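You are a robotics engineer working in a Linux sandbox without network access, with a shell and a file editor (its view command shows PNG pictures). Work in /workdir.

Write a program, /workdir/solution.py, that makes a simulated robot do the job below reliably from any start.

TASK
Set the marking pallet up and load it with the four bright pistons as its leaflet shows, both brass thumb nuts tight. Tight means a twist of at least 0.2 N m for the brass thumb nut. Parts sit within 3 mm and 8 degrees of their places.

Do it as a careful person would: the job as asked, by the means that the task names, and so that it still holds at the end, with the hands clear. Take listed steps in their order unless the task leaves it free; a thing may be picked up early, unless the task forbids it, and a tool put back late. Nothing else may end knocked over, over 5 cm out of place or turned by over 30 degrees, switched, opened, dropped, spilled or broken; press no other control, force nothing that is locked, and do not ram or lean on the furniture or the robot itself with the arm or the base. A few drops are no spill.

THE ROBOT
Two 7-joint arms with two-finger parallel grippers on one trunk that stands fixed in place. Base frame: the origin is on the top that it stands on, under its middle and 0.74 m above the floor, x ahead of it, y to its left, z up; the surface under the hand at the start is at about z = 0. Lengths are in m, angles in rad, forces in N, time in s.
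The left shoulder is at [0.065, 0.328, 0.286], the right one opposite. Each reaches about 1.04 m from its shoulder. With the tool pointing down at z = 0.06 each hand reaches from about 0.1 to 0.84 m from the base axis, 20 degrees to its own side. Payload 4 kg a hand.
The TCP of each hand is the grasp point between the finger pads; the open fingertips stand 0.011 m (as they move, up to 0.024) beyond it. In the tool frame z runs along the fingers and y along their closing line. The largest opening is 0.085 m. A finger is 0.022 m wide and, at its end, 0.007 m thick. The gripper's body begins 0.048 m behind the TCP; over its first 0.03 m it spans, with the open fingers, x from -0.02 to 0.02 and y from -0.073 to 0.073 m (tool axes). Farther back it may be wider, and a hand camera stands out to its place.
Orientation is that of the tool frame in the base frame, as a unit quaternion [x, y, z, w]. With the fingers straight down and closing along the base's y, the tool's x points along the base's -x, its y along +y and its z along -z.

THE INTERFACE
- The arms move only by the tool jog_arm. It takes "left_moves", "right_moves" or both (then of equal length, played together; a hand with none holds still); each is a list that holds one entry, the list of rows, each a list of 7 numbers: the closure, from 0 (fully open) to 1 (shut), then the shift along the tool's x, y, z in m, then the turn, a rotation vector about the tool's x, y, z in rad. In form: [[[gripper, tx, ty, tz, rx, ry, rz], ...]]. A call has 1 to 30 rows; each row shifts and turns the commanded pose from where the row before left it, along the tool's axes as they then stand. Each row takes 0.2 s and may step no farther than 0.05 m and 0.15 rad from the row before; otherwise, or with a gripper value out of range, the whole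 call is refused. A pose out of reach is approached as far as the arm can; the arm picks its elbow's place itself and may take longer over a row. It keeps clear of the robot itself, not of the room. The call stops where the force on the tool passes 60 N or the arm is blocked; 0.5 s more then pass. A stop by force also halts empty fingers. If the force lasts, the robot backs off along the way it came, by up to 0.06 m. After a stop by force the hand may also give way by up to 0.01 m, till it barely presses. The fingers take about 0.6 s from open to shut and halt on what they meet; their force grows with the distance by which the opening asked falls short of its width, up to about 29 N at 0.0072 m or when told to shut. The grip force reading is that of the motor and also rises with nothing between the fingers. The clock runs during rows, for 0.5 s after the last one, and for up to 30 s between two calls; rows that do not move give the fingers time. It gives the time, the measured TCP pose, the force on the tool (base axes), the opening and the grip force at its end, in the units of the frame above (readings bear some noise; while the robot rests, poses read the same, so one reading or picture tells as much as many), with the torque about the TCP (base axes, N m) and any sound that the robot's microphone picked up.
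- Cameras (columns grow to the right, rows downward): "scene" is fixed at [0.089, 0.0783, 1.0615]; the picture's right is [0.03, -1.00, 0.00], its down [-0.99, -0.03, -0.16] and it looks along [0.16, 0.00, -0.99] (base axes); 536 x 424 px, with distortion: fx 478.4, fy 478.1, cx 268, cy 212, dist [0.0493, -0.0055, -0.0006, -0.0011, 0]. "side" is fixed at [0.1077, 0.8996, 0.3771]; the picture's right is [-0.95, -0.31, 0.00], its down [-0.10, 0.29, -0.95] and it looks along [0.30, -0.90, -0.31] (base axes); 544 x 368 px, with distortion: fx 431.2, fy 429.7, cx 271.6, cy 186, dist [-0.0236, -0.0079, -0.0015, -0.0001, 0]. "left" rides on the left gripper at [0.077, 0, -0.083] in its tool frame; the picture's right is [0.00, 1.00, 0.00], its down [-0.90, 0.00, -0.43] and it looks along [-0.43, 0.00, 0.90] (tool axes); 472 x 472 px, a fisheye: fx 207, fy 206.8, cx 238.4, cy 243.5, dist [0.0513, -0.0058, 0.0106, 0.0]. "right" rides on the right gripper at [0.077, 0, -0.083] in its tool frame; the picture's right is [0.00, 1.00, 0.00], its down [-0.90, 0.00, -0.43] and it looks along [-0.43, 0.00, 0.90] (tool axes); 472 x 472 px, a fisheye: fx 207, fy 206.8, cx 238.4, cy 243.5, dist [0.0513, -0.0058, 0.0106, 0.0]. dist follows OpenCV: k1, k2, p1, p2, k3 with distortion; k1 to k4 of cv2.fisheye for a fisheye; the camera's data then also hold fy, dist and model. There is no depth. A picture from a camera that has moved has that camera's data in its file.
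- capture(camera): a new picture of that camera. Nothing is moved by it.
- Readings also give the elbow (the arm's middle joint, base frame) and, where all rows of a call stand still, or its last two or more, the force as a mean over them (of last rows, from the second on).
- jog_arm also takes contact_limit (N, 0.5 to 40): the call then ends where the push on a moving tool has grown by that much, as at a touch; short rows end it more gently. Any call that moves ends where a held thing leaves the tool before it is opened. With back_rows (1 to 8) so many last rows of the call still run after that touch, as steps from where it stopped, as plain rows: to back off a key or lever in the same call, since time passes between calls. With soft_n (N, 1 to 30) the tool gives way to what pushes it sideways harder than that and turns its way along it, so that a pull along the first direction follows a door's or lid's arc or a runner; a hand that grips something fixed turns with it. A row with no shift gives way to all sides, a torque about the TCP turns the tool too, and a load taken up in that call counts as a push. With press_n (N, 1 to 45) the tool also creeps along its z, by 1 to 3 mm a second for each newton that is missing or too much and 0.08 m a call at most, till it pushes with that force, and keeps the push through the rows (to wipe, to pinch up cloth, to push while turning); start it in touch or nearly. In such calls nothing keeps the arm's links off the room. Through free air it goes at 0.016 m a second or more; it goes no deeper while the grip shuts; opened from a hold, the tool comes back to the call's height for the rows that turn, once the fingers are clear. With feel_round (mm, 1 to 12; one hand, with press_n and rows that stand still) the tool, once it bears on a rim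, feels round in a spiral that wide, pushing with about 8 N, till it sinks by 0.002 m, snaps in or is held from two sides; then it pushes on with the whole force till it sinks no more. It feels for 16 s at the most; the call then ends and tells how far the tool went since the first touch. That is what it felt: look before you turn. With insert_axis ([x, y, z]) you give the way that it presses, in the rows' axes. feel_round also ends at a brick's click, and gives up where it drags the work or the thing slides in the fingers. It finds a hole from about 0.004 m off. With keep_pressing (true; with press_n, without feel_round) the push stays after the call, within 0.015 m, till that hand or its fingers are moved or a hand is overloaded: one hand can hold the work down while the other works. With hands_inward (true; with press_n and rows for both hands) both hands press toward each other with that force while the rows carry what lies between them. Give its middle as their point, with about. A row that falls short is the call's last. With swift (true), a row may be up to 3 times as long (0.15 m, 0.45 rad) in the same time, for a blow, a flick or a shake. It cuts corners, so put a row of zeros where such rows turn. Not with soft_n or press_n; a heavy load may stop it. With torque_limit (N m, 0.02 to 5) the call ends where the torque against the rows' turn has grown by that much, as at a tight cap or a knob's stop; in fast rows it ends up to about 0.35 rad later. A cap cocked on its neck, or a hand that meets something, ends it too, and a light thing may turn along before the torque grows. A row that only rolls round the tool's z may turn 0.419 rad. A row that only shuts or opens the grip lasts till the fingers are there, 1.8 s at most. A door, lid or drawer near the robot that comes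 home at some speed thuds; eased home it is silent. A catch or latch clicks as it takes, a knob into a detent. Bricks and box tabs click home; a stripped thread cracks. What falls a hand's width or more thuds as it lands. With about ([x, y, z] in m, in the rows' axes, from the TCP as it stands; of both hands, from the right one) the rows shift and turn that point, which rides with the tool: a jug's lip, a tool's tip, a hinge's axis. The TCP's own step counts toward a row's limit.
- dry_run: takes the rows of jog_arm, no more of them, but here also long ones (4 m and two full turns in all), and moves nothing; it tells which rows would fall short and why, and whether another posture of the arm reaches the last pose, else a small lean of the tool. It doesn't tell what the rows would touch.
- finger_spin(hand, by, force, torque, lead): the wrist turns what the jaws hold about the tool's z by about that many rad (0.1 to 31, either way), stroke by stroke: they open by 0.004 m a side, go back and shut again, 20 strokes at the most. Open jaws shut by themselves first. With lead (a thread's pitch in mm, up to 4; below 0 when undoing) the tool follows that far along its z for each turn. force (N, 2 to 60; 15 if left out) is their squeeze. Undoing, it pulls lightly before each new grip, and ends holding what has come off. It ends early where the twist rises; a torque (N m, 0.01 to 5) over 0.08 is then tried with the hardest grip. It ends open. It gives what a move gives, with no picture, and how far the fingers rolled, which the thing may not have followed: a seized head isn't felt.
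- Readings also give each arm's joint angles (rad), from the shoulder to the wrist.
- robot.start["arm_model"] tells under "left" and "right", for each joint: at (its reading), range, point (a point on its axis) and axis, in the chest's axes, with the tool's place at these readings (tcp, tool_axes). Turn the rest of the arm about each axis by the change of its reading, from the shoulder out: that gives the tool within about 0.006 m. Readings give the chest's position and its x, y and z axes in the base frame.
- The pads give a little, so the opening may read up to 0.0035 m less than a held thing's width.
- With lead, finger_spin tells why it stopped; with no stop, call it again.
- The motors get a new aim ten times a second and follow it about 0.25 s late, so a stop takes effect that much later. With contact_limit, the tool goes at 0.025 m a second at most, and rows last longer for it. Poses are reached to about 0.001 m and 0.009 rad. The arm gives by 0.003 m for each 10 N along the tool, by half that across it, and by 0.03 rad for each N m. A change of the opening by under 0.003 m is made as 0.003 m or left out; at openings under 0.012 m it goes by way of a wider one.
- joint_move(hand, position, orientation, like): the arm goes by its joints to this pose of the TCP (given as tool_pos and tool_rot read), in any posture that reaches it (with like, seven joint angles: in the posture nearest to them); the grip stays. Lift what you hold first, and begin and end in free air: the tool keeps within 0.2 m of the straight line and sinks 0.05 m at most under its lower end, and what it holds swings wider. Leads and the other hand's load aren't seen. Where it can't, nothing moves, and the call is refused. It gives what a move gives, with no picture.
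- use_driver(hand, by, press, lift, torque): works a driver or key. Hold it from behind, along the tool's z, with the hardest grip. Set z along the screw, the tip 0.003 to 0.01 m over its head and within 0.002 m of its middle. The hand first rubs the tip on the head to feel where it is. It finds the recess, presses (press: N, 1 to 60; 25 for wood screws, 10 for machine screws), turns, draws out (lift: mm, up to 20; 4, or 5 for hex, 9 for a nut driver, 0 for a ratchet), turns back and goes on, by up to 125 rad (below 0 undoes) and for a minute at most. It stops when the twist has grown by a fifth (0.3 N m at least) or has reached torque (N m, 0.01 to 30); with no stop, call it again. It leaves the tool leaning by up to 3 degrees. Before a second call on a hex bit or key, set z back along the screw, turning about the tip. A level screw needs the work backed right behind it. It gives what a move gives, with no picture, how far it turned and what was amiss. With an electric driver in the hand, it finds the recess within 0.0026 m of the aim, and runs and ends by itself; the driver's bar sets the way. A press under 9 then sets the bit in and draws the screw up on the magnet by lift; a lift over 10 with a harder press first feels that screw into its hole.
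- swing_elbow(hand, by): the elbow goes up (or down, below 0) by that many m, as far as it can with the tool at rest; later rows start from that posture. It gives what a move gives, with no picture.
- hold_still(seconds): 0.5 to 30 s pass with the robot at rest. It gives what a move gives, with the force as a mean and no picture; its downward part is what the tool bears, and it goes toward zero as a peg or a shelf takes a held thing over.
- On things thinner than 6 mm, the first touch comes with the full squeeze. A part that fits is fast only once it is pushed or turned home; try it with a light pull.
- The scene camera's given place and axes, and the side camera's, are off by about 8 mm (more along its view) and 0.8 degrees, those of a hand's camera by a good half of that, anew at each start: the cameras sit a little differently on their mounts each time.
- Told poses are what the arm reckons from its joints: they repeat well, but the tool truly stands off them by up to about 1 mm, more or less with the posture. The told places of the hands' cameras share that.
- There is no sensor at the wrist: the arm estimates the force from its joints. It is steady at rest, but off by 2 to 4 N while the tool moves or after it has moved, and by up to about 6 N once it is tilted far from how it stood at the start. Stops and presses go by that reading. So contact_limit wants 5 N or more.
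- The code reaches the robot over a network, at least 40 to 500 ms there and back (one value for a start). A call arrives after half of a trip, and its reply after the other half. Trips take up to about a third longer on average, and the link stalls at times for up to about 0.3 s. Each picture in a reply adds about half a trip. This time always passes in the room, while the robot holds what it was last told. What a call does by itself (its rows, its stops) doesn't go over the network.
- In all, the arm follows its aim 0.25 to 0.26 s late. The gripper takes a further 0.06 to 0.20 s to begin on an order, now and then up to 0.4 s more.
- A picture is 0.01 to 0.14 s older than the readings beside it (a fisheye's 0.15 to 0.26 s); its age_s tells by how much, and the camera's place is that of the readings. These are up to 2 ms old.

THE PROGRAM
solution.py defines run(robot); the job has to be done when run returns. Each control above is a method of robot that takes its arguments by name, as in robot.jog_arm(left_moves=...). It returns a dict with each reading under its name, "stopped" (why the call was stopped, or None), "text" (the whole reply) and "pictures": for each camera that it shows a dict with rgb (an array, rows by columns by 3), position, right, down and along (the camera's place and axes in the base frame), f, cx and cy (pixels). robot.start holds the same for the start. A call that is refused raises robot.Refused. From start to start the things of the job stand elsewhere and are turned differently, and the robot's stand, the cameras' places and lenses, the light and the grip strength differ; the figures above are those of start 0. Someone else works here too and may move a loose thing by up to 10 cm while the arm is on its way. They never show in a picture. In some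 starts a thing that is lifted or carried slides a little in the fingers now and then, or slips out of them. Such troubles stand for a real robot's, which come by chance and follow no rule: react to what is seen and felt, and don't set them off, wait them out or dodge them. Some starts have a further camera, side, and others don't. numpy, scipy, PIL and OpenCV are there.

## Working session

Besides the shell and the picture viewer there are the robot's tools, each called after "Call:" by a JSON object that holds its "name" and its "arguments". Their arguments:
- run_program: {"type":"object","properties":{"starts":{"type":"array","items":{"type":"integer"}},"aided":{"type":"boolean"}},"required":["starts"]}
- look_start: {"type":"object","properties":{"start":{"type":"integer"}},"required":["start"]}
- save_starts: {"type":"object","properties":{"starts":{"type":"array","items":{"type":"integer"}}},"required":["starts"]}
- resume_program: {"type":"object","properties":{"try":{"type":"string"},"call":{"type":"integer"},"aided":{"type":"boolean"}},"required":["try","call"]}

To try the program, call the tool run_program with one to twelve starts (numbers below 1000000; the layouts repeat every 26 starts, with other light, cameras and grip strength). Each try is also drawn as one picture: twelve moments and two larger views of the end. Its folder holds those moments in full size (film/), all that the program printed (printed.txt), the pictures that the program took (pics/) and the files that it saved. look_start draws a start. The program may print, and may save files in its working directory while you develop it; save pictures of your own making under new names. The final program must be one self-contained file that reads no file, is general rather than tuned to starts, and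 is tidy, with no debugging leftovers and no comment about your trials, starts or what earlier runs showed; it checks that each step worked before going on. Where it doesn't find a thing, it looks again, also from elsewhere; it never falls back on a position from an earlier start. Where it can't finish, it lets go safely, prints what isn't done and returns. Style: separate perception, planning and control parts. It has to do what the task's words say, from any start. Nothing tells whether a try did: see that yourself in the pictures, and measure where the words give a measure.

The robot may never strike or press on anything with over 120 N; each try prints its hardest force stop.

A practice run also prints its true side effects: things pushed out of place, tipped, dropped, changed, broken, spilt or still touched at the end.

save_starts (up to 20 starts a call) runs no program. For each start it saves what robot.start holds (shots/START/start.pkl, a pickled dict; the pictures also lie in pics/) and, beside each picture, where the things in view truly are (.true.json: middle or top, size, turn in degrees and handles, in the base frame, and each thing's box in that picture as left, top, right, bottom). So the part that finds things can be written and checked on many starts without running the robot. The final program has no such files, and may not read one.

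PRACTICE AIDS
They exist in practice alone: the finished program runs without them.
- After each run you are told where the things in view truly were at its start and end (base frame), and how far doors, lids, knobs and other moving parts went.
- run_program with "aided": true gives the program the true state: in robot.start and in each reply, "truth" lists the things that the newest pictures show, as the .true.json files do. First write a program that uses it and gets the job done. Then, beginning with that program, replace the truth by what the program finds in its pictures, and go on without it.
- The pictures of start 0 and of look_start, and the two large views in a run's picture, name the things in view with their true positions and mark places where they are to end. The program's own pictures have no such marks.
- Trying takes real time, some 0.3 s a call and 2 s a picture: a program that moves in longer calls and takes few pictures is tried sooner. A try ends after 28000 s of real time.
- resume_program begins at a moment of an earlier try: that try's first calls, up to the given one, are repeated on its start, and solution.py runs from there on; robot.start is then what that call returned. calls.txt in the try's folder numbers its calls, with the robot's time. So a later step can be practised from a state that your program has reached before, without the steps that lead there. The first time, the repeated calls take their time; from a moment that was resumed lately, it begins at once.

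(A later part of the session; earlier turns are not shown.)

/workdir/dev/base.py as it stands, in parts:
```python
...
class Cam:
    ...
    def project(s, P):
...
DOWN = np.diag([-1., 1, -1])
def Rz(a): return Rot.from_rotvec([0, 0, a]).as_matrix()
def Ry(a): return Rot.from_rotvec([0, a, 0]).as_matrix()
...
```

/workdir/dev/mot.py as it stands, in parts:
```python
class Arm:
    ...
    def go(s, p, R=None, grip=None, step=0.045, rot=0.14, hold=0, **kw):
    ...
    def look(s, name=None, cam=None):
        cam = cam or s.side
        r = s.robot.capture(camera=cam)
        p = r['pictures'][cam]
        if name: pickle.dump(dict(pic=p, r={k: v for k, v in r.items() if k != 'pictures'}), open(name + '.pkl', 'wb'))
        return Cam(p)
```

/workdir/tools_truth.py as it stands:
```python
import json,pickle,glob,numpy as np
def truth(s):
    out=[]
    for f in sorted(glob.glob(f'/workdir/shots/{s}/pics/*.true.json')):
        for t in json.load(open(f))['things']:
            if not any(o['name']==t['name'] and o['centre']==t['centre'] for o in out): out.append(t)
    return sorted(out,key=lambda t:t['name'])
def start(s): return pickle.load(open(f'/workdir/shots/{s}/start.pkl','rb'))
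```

Call:
{"name": "run_program", "arguments": {"starts": [0]}}

```text
start 0: the program ran to its end; ended at 25 s after 22 calls; force stops 0; side effects: none; picture: runs/004_start0/film.png
truly, at the start (base frame, m): marking pallet middle [0.34, 0.066, 0.045], turned -91.0 degrees; blue spigot middle [0.179, 0.37, 0.017], turned 161.0 degrees; index pin middle [0.147, 0.205, 0.016], turned 2.0 degrees; wide bright piston middle [0.149, -0.011, 0.023], turned 172.0 degrees; red spigot middle [0.485, 0.141, 0.018], turned -174.0 degrees; index pin middle [0.284, 0.438, 0.016], turned -167.0 degrees; narrow bright piston middle [0.166, -0.241, 0.02], turned 120.0 degrees; red spigot middle [0.31, 0.351, 0.031], turned -1.0 degrees; index pin middle [0.412, 0.431, 0.016], turned 96.0 degrees; narrow bright piston middle [0.334, -0.127, 0.02], turned 110.0 degrees; blue spigot middle [0.144, 0.119, 0.017], turned -123.0 degrees; index pin middle [0.418, -0.143, 0.016], turned -172.0 degrees; wide bright piston middle [0.209, -0.114, 0.023], turned 11.0 degrees; spacer sleeve middle [0.423, 0.373, 0.046], turned -91.0 degrees; spacer sleeve middle [0.422, 0.325, 0.046], turned -91.0 degrees; mask plate middle [0.493, -0.264, 0.013], turned -175.0 degrees
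truly, at the end (base frame, m): marking pallet middle [0.34, 0.066, 0.045], turned -91.0 degrees; blue spigot middle [0.179, 0.37, 0.017], turned 161.0 degrees; index pin middle [0.147, 0.205, 0.016], turned 2.0 degrees; wide bright piston middle [0.149, -0.011, 0.023], turned 172.0 degrees; red spigot middle [0.485, 0.141, 0.018], turned -174.0 degrees; index pin middle [0.284, 0.438, 0.016], turned -167.0 degrees; narrow bright piston middle [0.166, -0.241, 0.02], turned 120.0 degrees; red spigot middle [0.31, 0.351, 0.031], turned -1.0 degrees; index pin middle [0.412, 0.431, 0.016], turned 96.0 degrees; narrow bright piston middle [0.334, -0.127, 0.02], turned 110.0 degrees; blue spigot middle [0.144, 0.119, 0.017], turned -123.0 degrees; index pin middle [0.418, -0.143, 0.016], turned -172.0 degrees; wide bright piston middle [0.209, -0.114, 0.023], turned 11.0 degrees; spacer sleeve middle [0.423, 0.373, 0.046], turned -91.0 degrees; spacer sleeve middle [0.422, 0.325, 0.046], turned -91.0 degrees; mask plate middle [0.493, -0.264, 0.013], turned -175.0 degrees
, '__reduce__', '__reduce_ex__', '__repr__', '__setattr__', '__sizeof__', '__static_attributes__', '__str__', '__subclasshook__', '__weakref__', '_answer', '_n', 'start']
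right go [0.45 0.   0.33] err [0.  0.4 1. ] rot [ 0.0039 -0.0009 -0.0021] F [-0.8  6.7  2.4] op 0.0853 stop None t 2.6 []
time: 2.6
left_tool_pos: [0.4173, 0.3484, 0.325]
left_tool_rot: [0.0, 1.0, 0.0, 0.0]
left_ft_force: [-0.1, 0.0, 0.1]
left_torque: [0.01, 0.0, 0.0]
left_opening: 0.0853
left_grip_force: 0.0
left_joint angles: [1.988, -0.578, 1.436, 1.7, 0.572, 1.536, 2.541]
left_elbow: [0.1612, 0.531, 0.6419]
right_tool_pos: [0.45, 0.0004, 0.331]
right_tool_rot: [0.002, 0.819, 0.001, 0.574]
right_ft_force: [-0.8, 6.7, 2.4]
right_torque: [-0.25, 0.39, -0.79]
right_opening: 0.0853
right_grip_force: 0.1
right_joint angles: [1.456, 0.356, 0.229, 2.105, 1.539, 1.035, 0.738]
right_elbow: [0.0829, -0.1832, 0.68]
right joints allow a turn about the tool's z of: [3.665, -2.269]
chest position: [-0.0, -0.0001, 0.2858]
chest axes: [[1.0, 0.0, 0.0], [0.0, 1.0, 0.0], [0.0, 0.0, 1.0]]
right go [0.6727 0.21   0.2983] err [ 0.2 -0.6  0.4] rot [ 0.0007 -0.0009 -0.0044] F [-0.4  5.3  3. ] op 0.0853 stop None t 5.0 []
right go [0.6727 0.11   0.2983] err [-1.1 -0.1  0.8] rot [ 0.0011 -0.0009 -0.0016] F [0.9 6.4 2. ] op 0.0853 stop None t 6.9 []
right go [0.6727 0.01   0.2983] err [-0.7  0.3 -0.1] rot [ 0.0011 -0.0009 -0.0016] F [-0.4  6.2  0.1] op 0.0853 stop None t 8.7 []
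right go [ 0.6727 -0.09    0.2983] err [-0.9  0.4  0.8] rot [ 0.0023 -0.0009 -0.0033] F [-0.2  6.3  3.2] op 0.0853 stop None t 10.5 []
right go [ 0.6249 -0.09    0.2226] err [-0.6  0.5  0.6] rot [ 0.0007 -0.0009 -0.0044] F [-1.1  5.2  2.8] op 0.0853 stop None t 12.1 []
right go [0.6249 0.01   0.2226] err [-0.6 -0.5  0.8] rot [-0.0005 -0.0009 -0.0028] F [-0.1  6.5  2.3] op 0.0853 stop None t 14.7 []
right go [0.6249 0.11   0.2226] err [ 0.1 -0.5  0.1] rot [-0.001   0.0008 -0.0056] F [-0.5  5.8  2.6] op 0.0853 stop None t 16.5 []
right go [0.6249 0.21   0.2226] err [0.2 0.2 0.4] rot [ 0.0007 -0.0009 -0.0044] F [-0.4  5.7  2.3] op 0.0853 stop None t 19.1 []
right go [0.5836 0.165  0.1573] err [ 0.3 -0.2  0.3] rot [ 0.0011 -0.0009 -0.0016] F [-0.2  6.2  2.1] op 0.0853 stop None t 20.7 []
right go [ 0.5836 -0.04    0.1573] err [ 0.2 -0.3  0.9] rot [ 0.0011 -0.0009 -0.0016] F [-1.1  6.2  2.7] op 0.0853 stop None t 23.0 []
right go [0.45 0.   0.33] err [-0.3  0.2  0.6] rot [ 0.0028  0.0019 -0.0005] F [0.8 5.5 1.8] op 0.0853 stop None t 25.0 []
```

```bash
cd /workdir; ls -R runs/004_start0 | head -80; head -c 600 runs/004_start0/printed.txt; head -5 runs/004_start0/calls.txt
```

```text
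runs/004_start0:
calls.txt
film
film.png
leaf_0_0.pkl
leaf_0_1.pkl
leaf_0_2.pkl
leaf_0_3.pkl
leaf_1_0.pkl
leaf_1_1.pkl
leaf_1_2.pkl
leaf_1_3.pkl
leaf_2_0.pkl
leaf_2_1.pkl
pics
printed.txt
solution.py

runs/004_start0/film:
00_0s.png
01_0s.png
02_5s.png
03_5s.png
04_10s.png
05_10s.png
06_17s.png
07_17s.png
08_23s.png
09_23s.png
10_25s.png
11_25s.png

runs/004_start0/pics:
000_left.json
000_left.png
000_right.json
000_right.png
000_scene.json
000_scene.png
000_side.json
000_side.png
004_right.json
004_right.png
006_right.json
006_right.png
008_right.json
008_right.png
011_right.json
011_right.png
013_right.json
013_right.png
015_right.json
015_right.png
018_right.json
018_right.png
020_right.json
020_right.png
022_right.json
022_right.png
025_right.json
025_right.png
/workdir/runs/004_start0 3.13.15 (main, Aug  5 2026, 12:25:43) [GCC 15.3.0] ['Refused', '__class__', '__delattr__', '__dict__', '__dir__', '__doc__', '__eq__', '__firstlineno__', '__format__', '__ge__', '__getattr__', '__getattribute__', '__getstate__', '__gt__', '__hash__', '__init__', '__init_subclass__', '__le__', '__lt__', '__module__', '__ne__', '__new__', '__reduce__', '__reduce_ex__', '__repr__', '__setattr__', '__sizeof__', '__static_attributes__', '__str__', '__subclasshook__', '__weakref__', '_answer', '_n', 'start']
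right go [0.45 0.   0.33] err [0.  0.4 1. ] rot [ 0.0039 -0.0009 -01 2.6 s jog_arm
2 5.0 s jog_arm
3 5.3 s capture
4 6.9 s jog_arm
5 7.1 s capture
```

```bash
cd /workdir; cat > tmp/leaf.py <<'E'
import sys; sys.path.insert(0,'dev')
from base import *
b = np.array([0.535, 0, 0.005]); t = np.array([0.70, 0, 0.266]); up=(t-b)/np.linalg.norm(t-b)
for i, v in enumerate([0.74, 0.45, 0.2]):
    ys = [0.21, 0.11, 0.01, -0.09]
    if i == 1: ys = ys[::-1]
    if i == 2: ys = [0.165, -0.04]
    out=[]
    for j, y in enumerate(ys):
        C=Cam(pickle.load(open(f'runs/004_start0/leaf_{i}_{j}.pkl','rb'))['pic'])
        c = b + (t - b)*v + [0, y, 0]
        g=np.linspace(-.06,.06,900)
        U,V=np.meshgrid(g,g)
        P=c+U[...,None]*np.array([0,-1,0])-V[...,None]*up
        uv=C.project(P).astype(np.float32)
        out.append(cv2.remap(C.rgb,uv[...,0],uv[...,1],cv2.INTER_CUBIC)[...,::-1])
    if i==1: out=out[::-1]
    for k in range(0,len(out),2): cv2.imwrite(f'tmp/leaf{i}{k}.png',np.hstack(out[k:k+2]))
E
python3 tmp/leaf.py
```

```text
(no output)
```

View /workdir/tmp/leaf00.png

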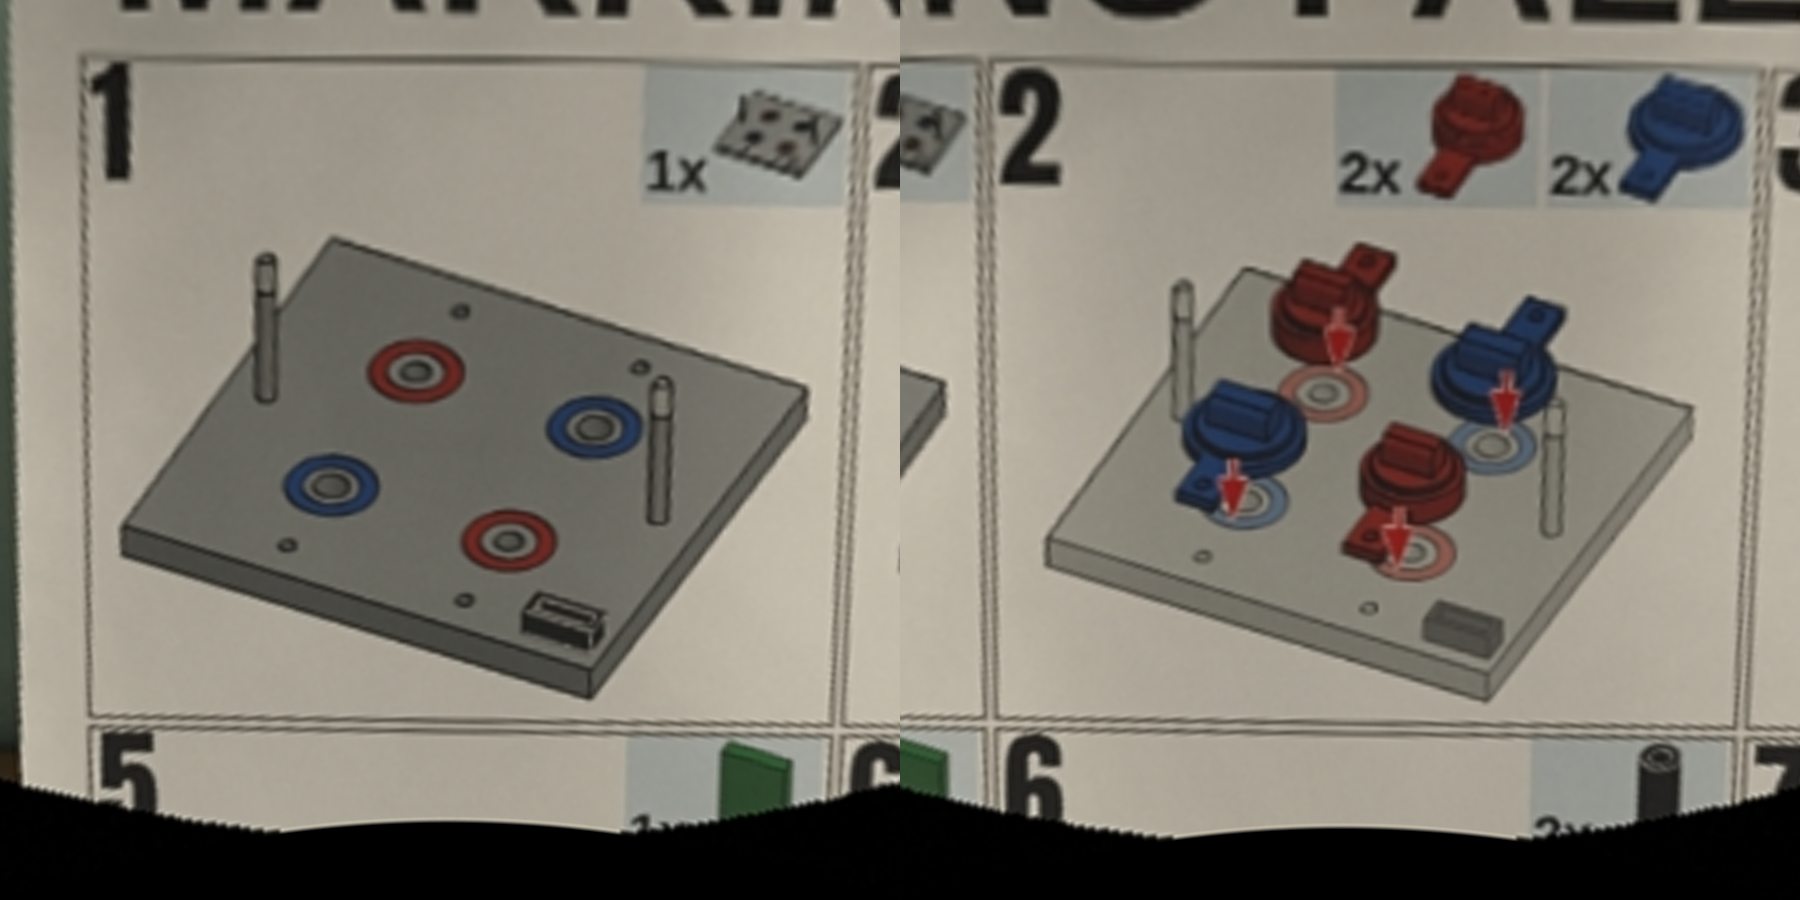

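View /workdir/tmp/leaf02.png

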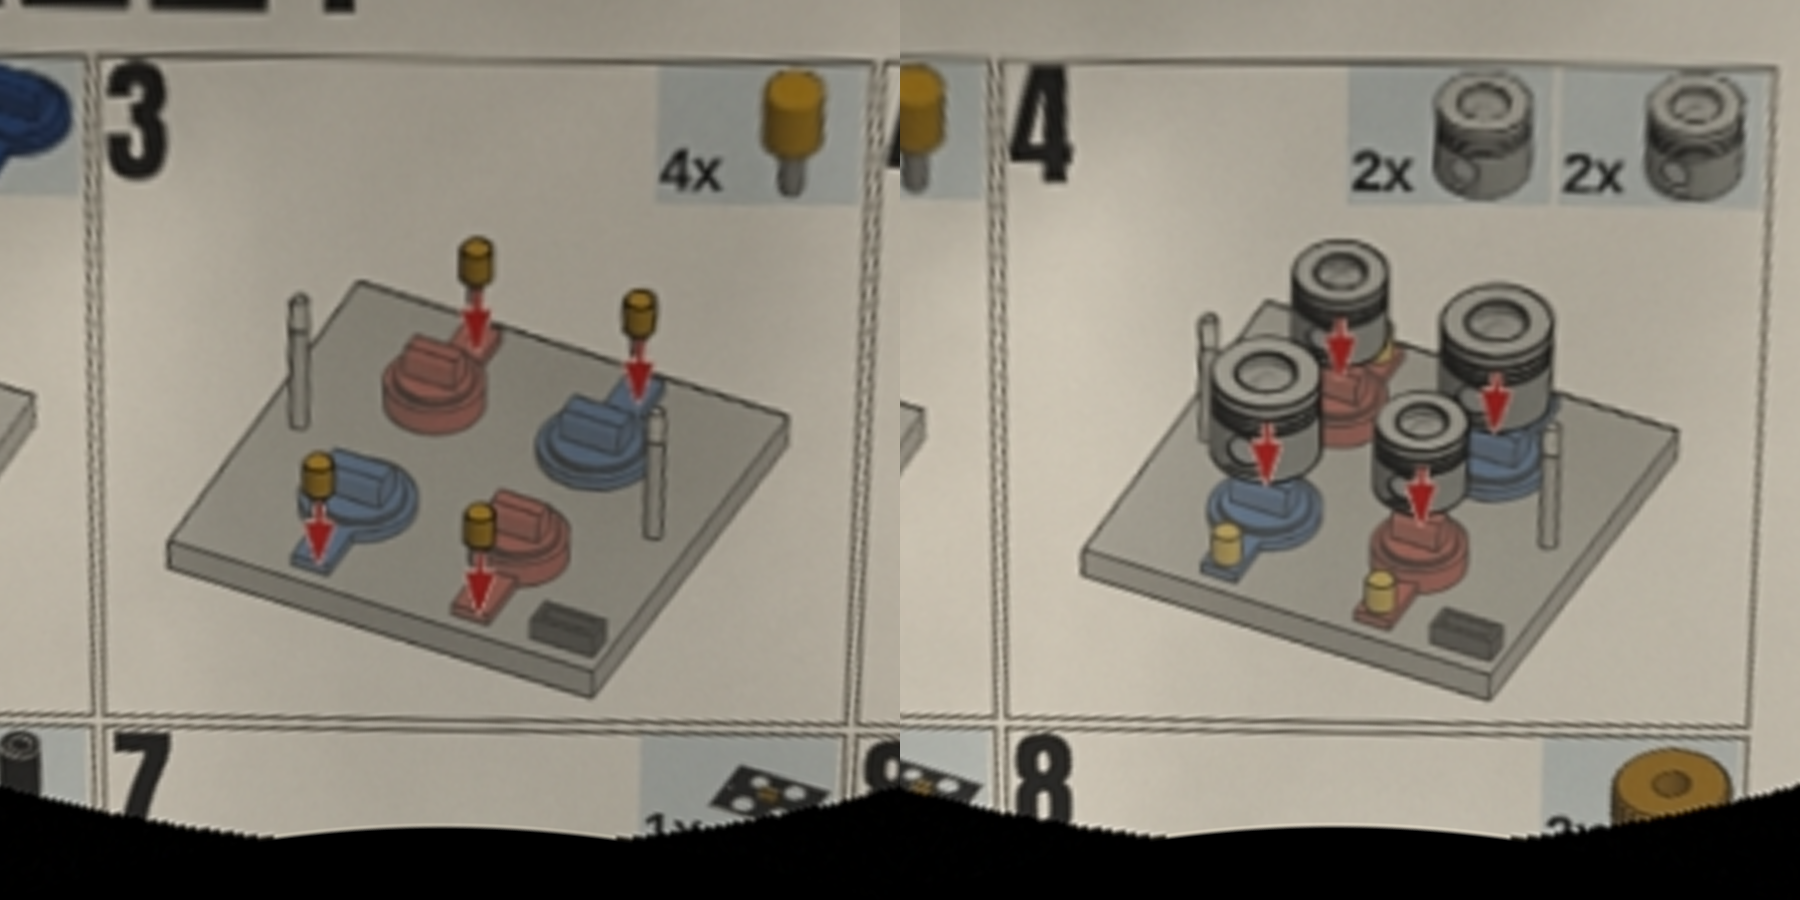

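View /workdir/tmp/leaf10.png

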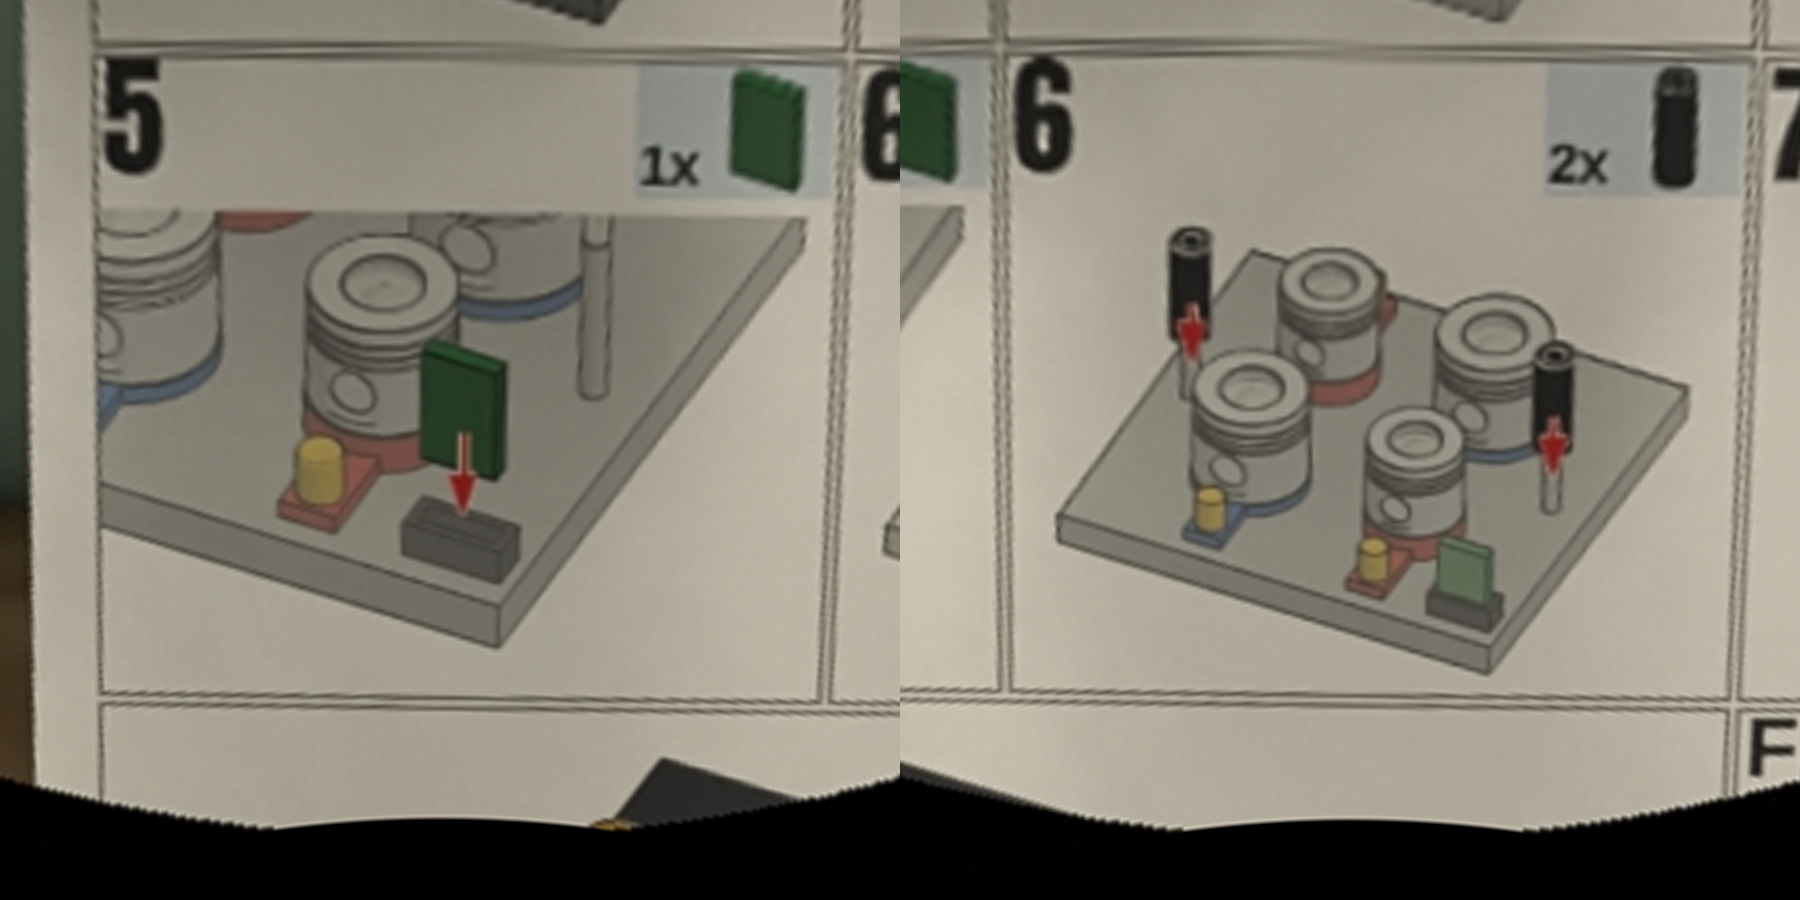

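View /workdir/tmp/leaf12.png

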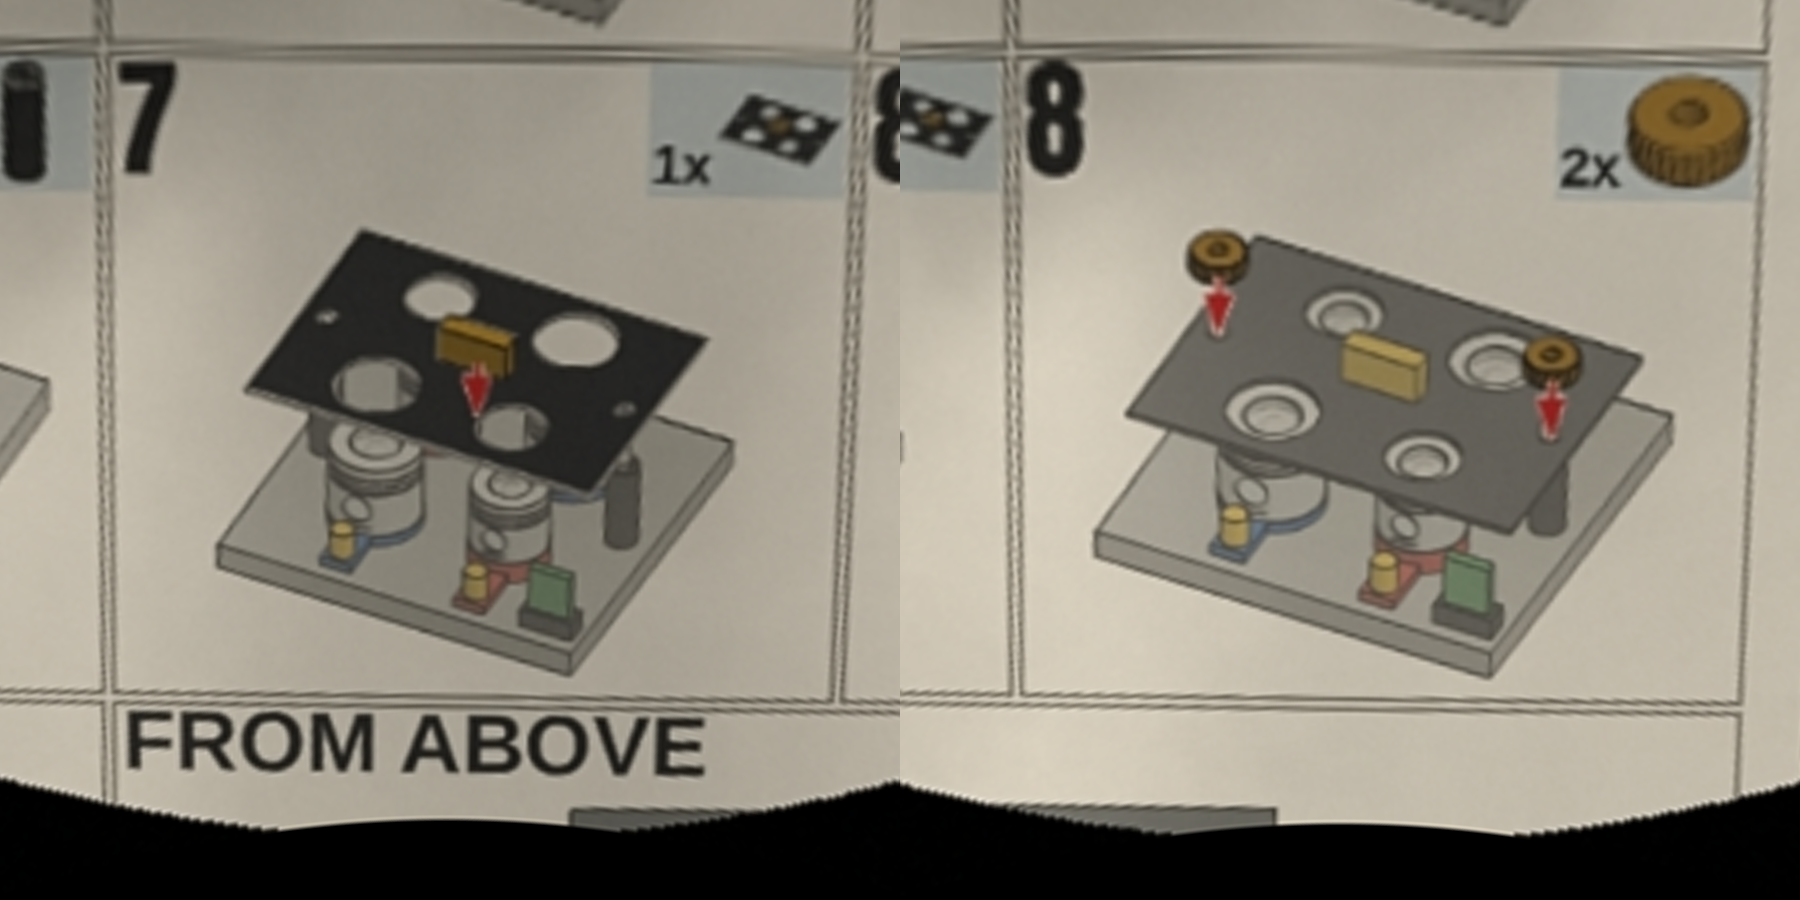

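View /workdir/tmp/leaf20.png

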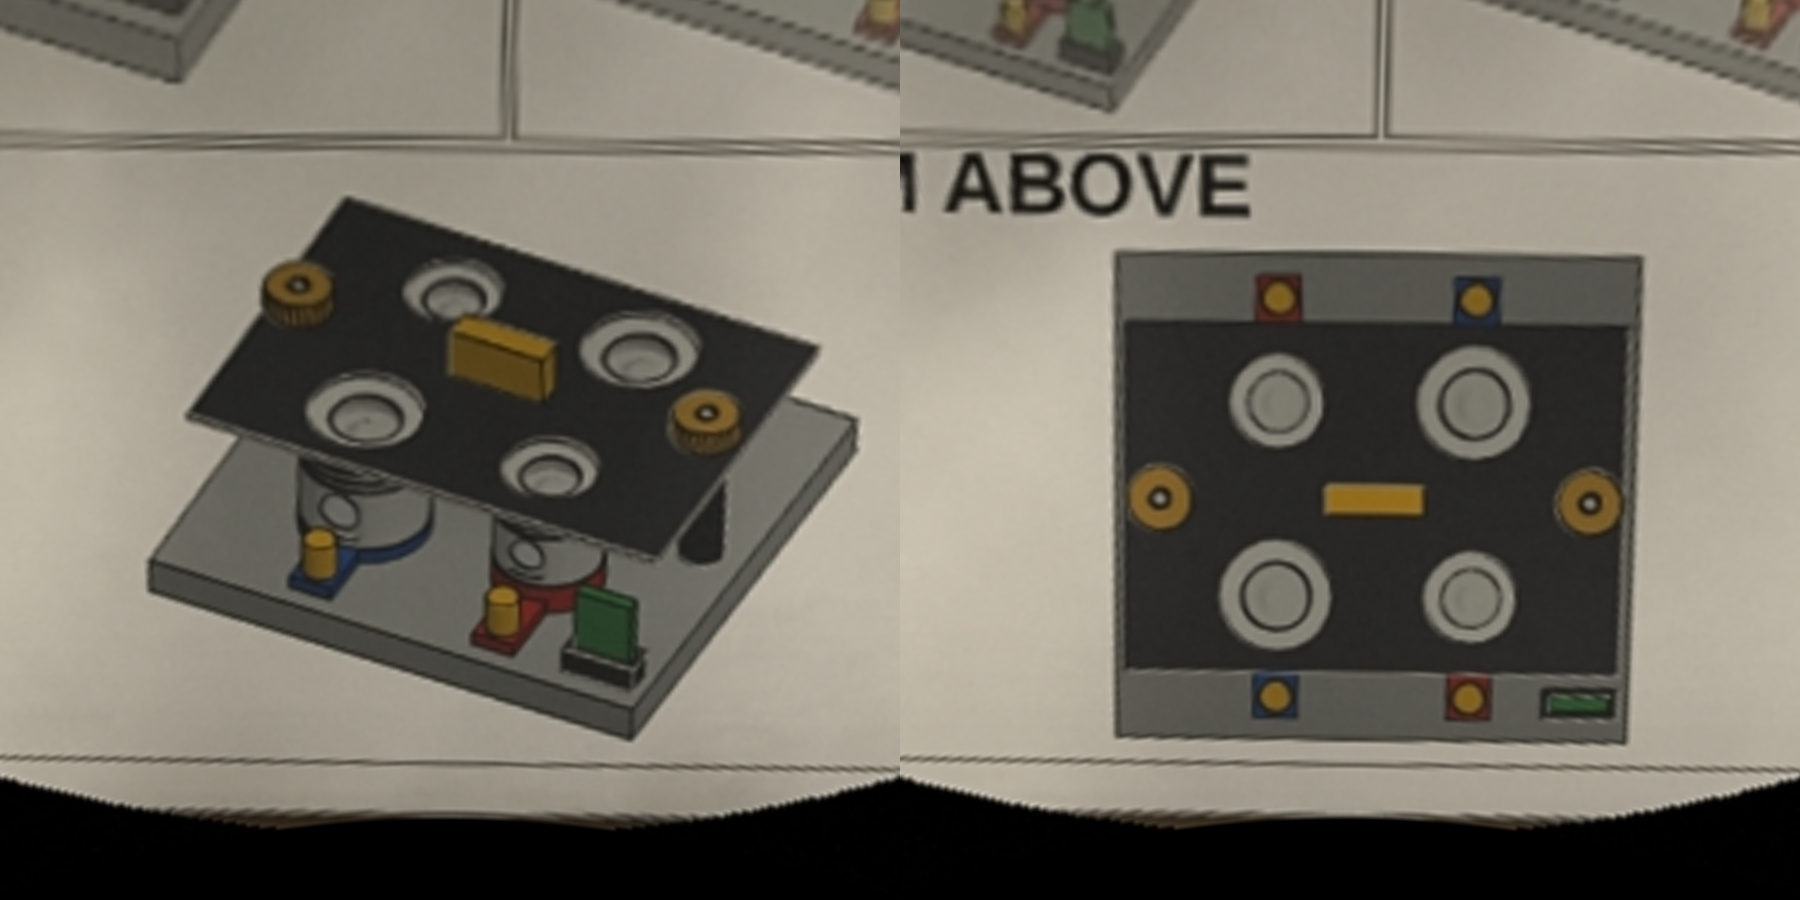

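```bash
cd /workdir
cat > dev/e2.py <<'E'
CAMT = np.array([0.077, 0, -0.083])
def view(a, target, dist, yaw, pitch, name, off=0.0):
    R = Rz(math.radians(yaw)) @ Ry(-math.radians(pitch)) @ DOWN
    d = np.array([math.sin(off), 0, math.cos(off)])
    c = np.array(target) - R @ d*dist
    a.go(c - R @ CAMT, R, hold=1)
    a.look(name)
def run(robot):
    a = Arm(robot, 'right'); l = Arm(robot, 'left')
    P = [0.34, 0.066, 0.016]
    l.go([0.35, 0.5, 0.35])
    k = 0
    for dist, yaw, pitch, off in [(0.30, 0, 0, -.1), (0.2, 0, 0, -.1), (0.22, 90, 0, -.1), (0.22, 170, 0, -.1), (0.22, 90, 25, -.1), (0.22, 0, 30, -.1), (0.22, -90, 0, -.1), (0.22, -90, -25, -.1), (0.26, 0, -15, 0.3)]:
        view(a, P, dist, yaw, pitch, 'palR_%d' % k, off); k += 1
    a.go([0.35, -0.1, 0.25], DOWN)
    view(a, [0.47, -0.264, 0.0], 0.19, 0, 0, 'mask0', 0.0)
    view(a, [0.47, -0.264, 0.0], 0.19, 90, 0, 'mask1', 0.0)
    view(a, [0.334, -0.127, 0.04], 0.13, 0, 0, 'npis0', 0.0)
    view(a, [0.209, -0.114, 0.04], 0.13, 0, 0, 'wpis0', 0.0)
    a.go([0.35, -0.2, 0.3], DOWN)
    for g in (0.3, 0.6, 0.85, 1.0):
        a.go(a.p, grip=g, hold=4); a.look('fing_%d' % (g*100))
    k = 0
    for dist, yaw, pitch, off in [(0.25, 0, 0, -.1), (0.2, -90, 0, -.1), (0.22, -90, 25, -.1), (0.22, 90, 0, -.1)]:
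        l.go([l.p[0], l.p[1], max(l.p[2], 0.16)])
        view(l, P, dist, yaw, pitch, 'palL_%d' % k, off); k += 1
    l.go([0.4, 0.3, 0.2], DOWN)
    view(l, [0.43, 0.33, 0.03], 0.16, 0, 0, 'kit0', -0.1)
    view(l, [0.43, 0.33, 0.03], 0.16, -90, 0, 'kit1', -0.1)
    view(l, [0.45, 0.33, 0.03], 0.16, -90, 35, 'kit2', 0.0)
    view(l, [0.44, 0.30, 0.03], 0.16, 0, 35, 'kit3', 0.0)
    view(l, [0.31, 0.351, 0.03], 0.13, 0, 0, 'kit4', 0.0)
    l.go([0.4, 0.35, 0.3], DOWN)
E
cat dev/base.py dev/mot.py dev/e2.py > solution.py
```

```text
(no output)
```

Call:
{"name": "run_program", "arguments": {"starts": [0]}}

```text
start 0: the program ran to its end; ended at 89 s after 61 calls; force stops 0; side effects: none; picture: runs/005_start0/film.png
truly, at the start (base frame, m): marking pallet middle [0.34, 0.066, 0.045], turned -91.0 degrees; blue spigot middle [0.179, 0.37, 0.017], turned 161.0 degrees; index pin middle [0.147, 0.205, 0.016], turned 2.0 degrees; wide bright piston middle [0.149, -0.011, 0.023], turned 172.0 degrees; red spigot middle [0.485, 0.141, 0.018], turned -174.0 degrees; index pin middle [0.284, 0.438, 0.016], turned -167.0 degrees; narrow bright piston middle [0.166, -0.241, 0.02], turned 120.0 degrees; red spigot middle [0.31, 0.351, 0.031], turned -1.0 degrees; index pin middle [0.412, 0.431, 0.016], turned 96.0 degrees; narrow bright piston middle [0.334, -0.127, 0.02], turned 110.0 degrees; blue spigot middle [0.144, 0.119, 0.017], turned -123.0 degrees; index pin middle [0.418, -0.143, 0.016], turned -172.0 degrees; wide bright piston middle [0.209, -0.114, 0.023], turned 11.0 degrees; spacer sleeve middle [0.423, 0.373, 0.046], turned -91.0 degrees; spacer sleeve middle [0.422, 0.325, 0.046], turned -91.0 degrees; mask plate middle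 [0.493, -0.264, 0.013], turned -175.0 degrees
truly, at the end (base frame, m): marking pallet middle [0.34, 0.066, 0.045], turned -91.0 degrees; blue spigot middle [0.179, 0.37, 0.017], turned 161.0 degrees; index pin middle [0.147, 0.205, 0.016], turned 2.0 degrees; wide bright piston middle [0.149, -0.011, 0.023], turned 172.0 degrees; red spigot middle [0.485, 0.141, 0.018], turned -174.0 degrees; index pin middle [0.284, 0.438, 0.016], turned -167.0 degrees; narrow bright piston middle [0.166, -0.241, 0.02], turned 120.0 degrees; red spigot middle [0.31, 0.351, 0.031], turned -1.0 degrees; index pin middle [0.412, 0.431, 0.016], turned 96.0 degrees; narrow bright piston middle [0.334, -0.127, 0.02], turned 110.0 degrees; blue spigot middle [0.144, 0.119, 0.017], turned -123.0 degrees; index pin middle [0.418, -0.143, 0.016], turned -172.0 degrees; wide bright piston middle [0.209, -0.114, 0.023], turned 11.0 degrees; spacer sleeve middle [0.423, 0.373, 0.046], turned -91.0 degrees; spacer sleeve middle [0.422, 0.325, 0.046], turned -91.0 degrees; mask plate middle [0.493, -0.264, 0.013], turned -175.0 degrees
45.0 []
right go [ 0.35 -0.2   0.3 ] err [-219.6  193.4   40.6] rot [ 0.      0.0021 -1.0705] F [-0.7  1.1  1.2] op 0.0598 stop None t 47.1 []
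right go [ 0.35 -0.2   0.3 ] err [-219.6  193.4   40.6] rot [ 0.      0.0021 -1.0705] F [-0.6  1.1  1.2] op 0.034 stop None t 49.5 []
right go [ 0.35 -0.2   0.3 ] err [-219.6  193.4   40.6] rot [ 0.      0.0021 -1.0705] F [-0.7  1.   1.2] op 0.0133 stop None t 51.9 []
right go [ 0.35 -0.2   0.3 ] err [-219.6  193.4   40.6] rot [ 0.      0.0021 -1.0705] F [-0.7  1.   1.3] op 0.0 stop None t 54.1 []
left go [0.3656 0.489  0.348 ] err [-0.1  0.1  0. ] rot [0. 0. 0.] F [-0.9 -0.8  1.1] op 0.0853 stop None t 55.4 []
left go [0.392  0.066  0.1818] err [-0.   0.  -0.3] rot [ 0.     0.    -0.004] F [-1.3 -2.1  1.3] op 0.0853 stop None t 58.5 []
left go [0.392  0.066  0.1818] err [-0.   0.2 -0.2] rot [-0.002 -0.002 -0.004] F [-1.5 -2.1  1.3] op 0.0853 stop None t 59.7 []
left go [0.34  0.009 0.132] err [28.4 28.5 26. ] rot [-0.0073 -0.0015  0.7938] F [ 0.3 -0.4  2.7] op 0.0853 stop None t 61.9 []
left go [0.34  0.009 0.16 ] err [28.2 28.8 26.1] rot [-0.0058 -0.0029  0.7957] F [-1.8 -2.8  0.6] op 0.0853 stop None t 63.1 []
left go [0.34   0.0736 0.1624] err [-18.2   9.8  25.7] rot [-0.0099 -0.0015  0.7917] F [ 0.4 -0.9  1.2] op 0.0853 stop None t 64.8 []
left go [0.34   0.0736 0.1624] err [-18.    9.6  25.7] rot [-0.0068 -0.0012  0.7927] F [ 0.4 -1.   1.2] op 0.0853 stop None t 66.0 []
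left go [0.34   0.121  0.1519] err [-51.5  -4.3  25.6] rot [-0.0073 -0.0044  0.7931] F [ 0.4 -2.1  0.8] op 0.0853 stop None t 71.5 []
left go [0.4 0.3 0.2] err [-197.3  -15.2   23.6] rot [-0.0082 -0.0041  0.7948] F [ 0.3 -1.6  1.4] op 0.0853 stop None t 76.2 []
left go [0.491  0.33   0.1062] err [-244.8   40.6   23.9] rot [-0.0123  0.0041  0.7966] F [ 1.6 -1.5 -0.7] op 0.0853 stop None t 78.2 []
left go [0.43   0.269  0.1062] err [-182.4   86.8   25.1] rot [-0.0034  0.0103  2.0991] F [-0.3 -0.2  1.5] op 0.0853 stop None t 79.8 []
left go [0.45   0.3111 0.1372] err [-202.2   44.6   -4.9] rot [0.3645 0.6491 2.0185] F [-0.8 -0.5  0.9] op 0.0853 stop None t 81.1 []
left go [0.4589 0.3    0.1372] err [-207.5   68.3  -11.7] rot [0.3598 0.6386 2.0195] F [-0.3 -1.7  2.3] op 0.0853 stop None t 85.0 []
left go [0.387 0.351 0.077] err [-165.2  -82.8   28.8] rot [0.3646 0.641  2.0234] F [ 1.  -2.4  0.6] op 0.0853 stop None t 87.2 []
left go [0.4  0.35 0.3 ] err [-74.3  -4.9 -11.8] rot [0.3596 0.6385 2.0255] F [-0.1 -0.3  0.7] op 0.0853 stop None t 89.3 []
```

```bash
cd /workdir; cut -c1-170 runs/005_start0/printed.txt | head -24
```

```text
left go [0.35 0.5  0.35] err [ 15.6 -11.   -2. ] rot [-0.002  0.    -0.004] F [-0.8 -0.8  1.2] op 0.0853 stop stopped in row 4 (left hand): the arm was blocked (upper arm
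right go [0.387  0.066  0.2315] err [-0.1  0.  -0. ] rot [-0.002  0.     0.   ] F [-0.7  1.5  1.3] op 0.0853 stop None t 4.0 []
right go [0.397 0.066 0.132] err [-0.2  0.4 -0.5] rot [-0.002  0.     0.   ] F [-1.7  0.2  2.2] op 0.0853 stop None t 5.8 []
right go [0.34   0.121  0.1519] err [-0.4  0.4  0.7] rot [ 0.0014 -0.0014  0.0014] F [0.6 1.  1.7] op 0.0853 stop None t 9.4 []
right go [0.2858 0.0756 0.1519] err [41.  35.   0.1] rot [ 4.2000e-03 -4.0000e-04 -1.0781e+00] F [0.  1.  2.1] op 0.0853 stop None t 11.6 []
right go [0.34   0.0584 0.1624] err [-1.7 -3.   0.1] rot [ 1.0000e-04 -1.0000e-04 -1.0764e+00] F [0.2 2.4 2.2] op 0.0853 stop None t 15.0 []
right go [0.3197 0.066  0.1612] err [15.2  9.8  0.9] rot [ 1.3000e-03  8.0000e-04 -1.0753e+00] F [-0.3  2.9  2. ] op 0.0853 stop None t 18.6 []
right go [0.34   0.011  0.1519] err [-43.6  21.4   0.9] rot [-0.0015  0.0015 -1.0736] F [-0.1  1.2  0.4] op 0.0853 stop None t 22.3 []
right go [ 0.34   -0.0413  0.1159] err [-90.   48.9   0.1] rot [ 1.2000e-03  4.0000e-04 -1.0717e+00] F [-1.6  2.8  2. ] op 0.0853 stop None t 24.7 []
right go [0.5314 0.066  0.1359] err [ -95.4 -175.2    0.5] rot [ 0.0013  0.0056 -1.0671] F [-0.6 -0.8  0.1] op 0.0853 stop None t 28.9 []
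right go [ 0.35 -0.1   0.25] err [-146.9   70.1    0.4] rot [ 0.0042  0.     -1.0733] F [-1.3  1.4  1.5] op 0.0853 stop None t 31.4 []
right go [ 0.547 -0.264  0.107] err [-378.4   54.2   41.2] rot [ 0.0042  0.0021 -1.0733] F [-1.1  2.7  0.4] op 0.0853 stop None t 33.6 []
right go [ 0.47  -0.187  0.107] err [-271.1   82.3   40.6] rot [ 0.      0.003  -1.0697] F [-1.8  0.6  0.9] op 0.0853 stop None t 37.3 []
right go [ 0.411 -0.127  0.087] err [-187.6  102.3   40.9] rot [-0.0021  0.0021 -1.0723] F [-1.5  0.5  1.1] op 0.0853 stop None t 40.9 []
right go [ 0.286 -0.114  0.087] err [-111.8  205.9   40.9] rot [-0.0042  0.0021 -1.0705] F [-0.3  0.8 -0.4] op 0.0853 stop None t 42.7 []
right go [ 0.35 -0.2   0.3 ] err [-219.7  193.4   40.9] rot [ 0.0042  0.0042 -1.0705] F [-0.6  1.4  1.5] op 0.0853 stop None t 45.0 []
right go [ 0.35 -0.2   0.3 ] err [-219.6  193.4   40.6] rot [ 0.      0.0021 -1.0705] F [-0.7  1.1  1.2] op 0.0598 stop None t 47.1 []
right go [ 0.35 -0.2   0.3 ] err [-219.6  193.4   40.6] rot [ 0.      0.0021 -1.0705] F [-0.6  1.1  1.2] op 0.034 stop None t 49.5 []
right go [ 0.35 -0.2   0.3 ] err [-219.6  193.4   40.6] rot [ 0.      0.0021 -1.0705] F [-0.7  1.   1.2] op 0.0133 stop None t 51.9 []
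right go [ 0.35 -0.2   0.3 ] err [-219.6  193.4   40.6] rot [ 0.      0.0021 -1.0705] F [-0.7  1.   1.3] op 0.0 stop None t 54.1 []
left go [0.3656 0.489  0.348 ] err [-0.1  0.1  0. ] rot [0. 0. 0.] F [-0.9 -0.8  1.1] op 0.0853 stop None t 55.4 []
left go [0.392  0.066  0.1818] err [-0.   0.  -0.3] rot [ 0.     0.    -0.004] F [-1.3 -2.1  1.3] op 0.0853 stop None t 58.5 []
left go [0.392  0.066  0.1818] err [-0.   0.2 -0.2] rot [-0.002 -0.002 -0.004] F [-1.5 -2.1  1.3] op 0.0853 stop None t 59.7 []
left go [0.34  0.009 0.132] err [28.4 28.5 26. ] rot [-0.0073 -0.0015  0.7938] F [ 0.3 -0.4  2.7] op 0.0853 stop None t 61.9 []
```

```bash
cd /workdir; head -1 runs/005_start0/printed.txt; python3 -c "
import pickle
for n in ['palR_2','palR_3','palL_0','palL_1','mask0']:
    r=pickle.load(open(f'runs/005_start0/{n}.pkl','rb'))['r']; print(n,r['right_joint angles'],r['left_joint angles'])
print(r)
"
```

```text
left go [0.35 0.5  0.35] err [ 15.6 -11.   -2. ] rot [-0.002  0.    -0.004] F [-0.8 -0.8  1.2] op 0.0853 stop stopped in row 4 (left hand): the arm was blocked (upper arm on something outside); the commanded pose is now the measured one t 2.5 []Traceback (most recent call last):
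  File "<string>", line 4, in <module>
    r=pickle.load(open(f'runs/005_start0/{n}.pkl','rb'))['r']; print(n,r['right_joint angles'],r['left_joint angles'])
                                                                       ~^^^^^^^^^^^^^^^^^^^^^^
KeyError: 'right_joint angles'
```

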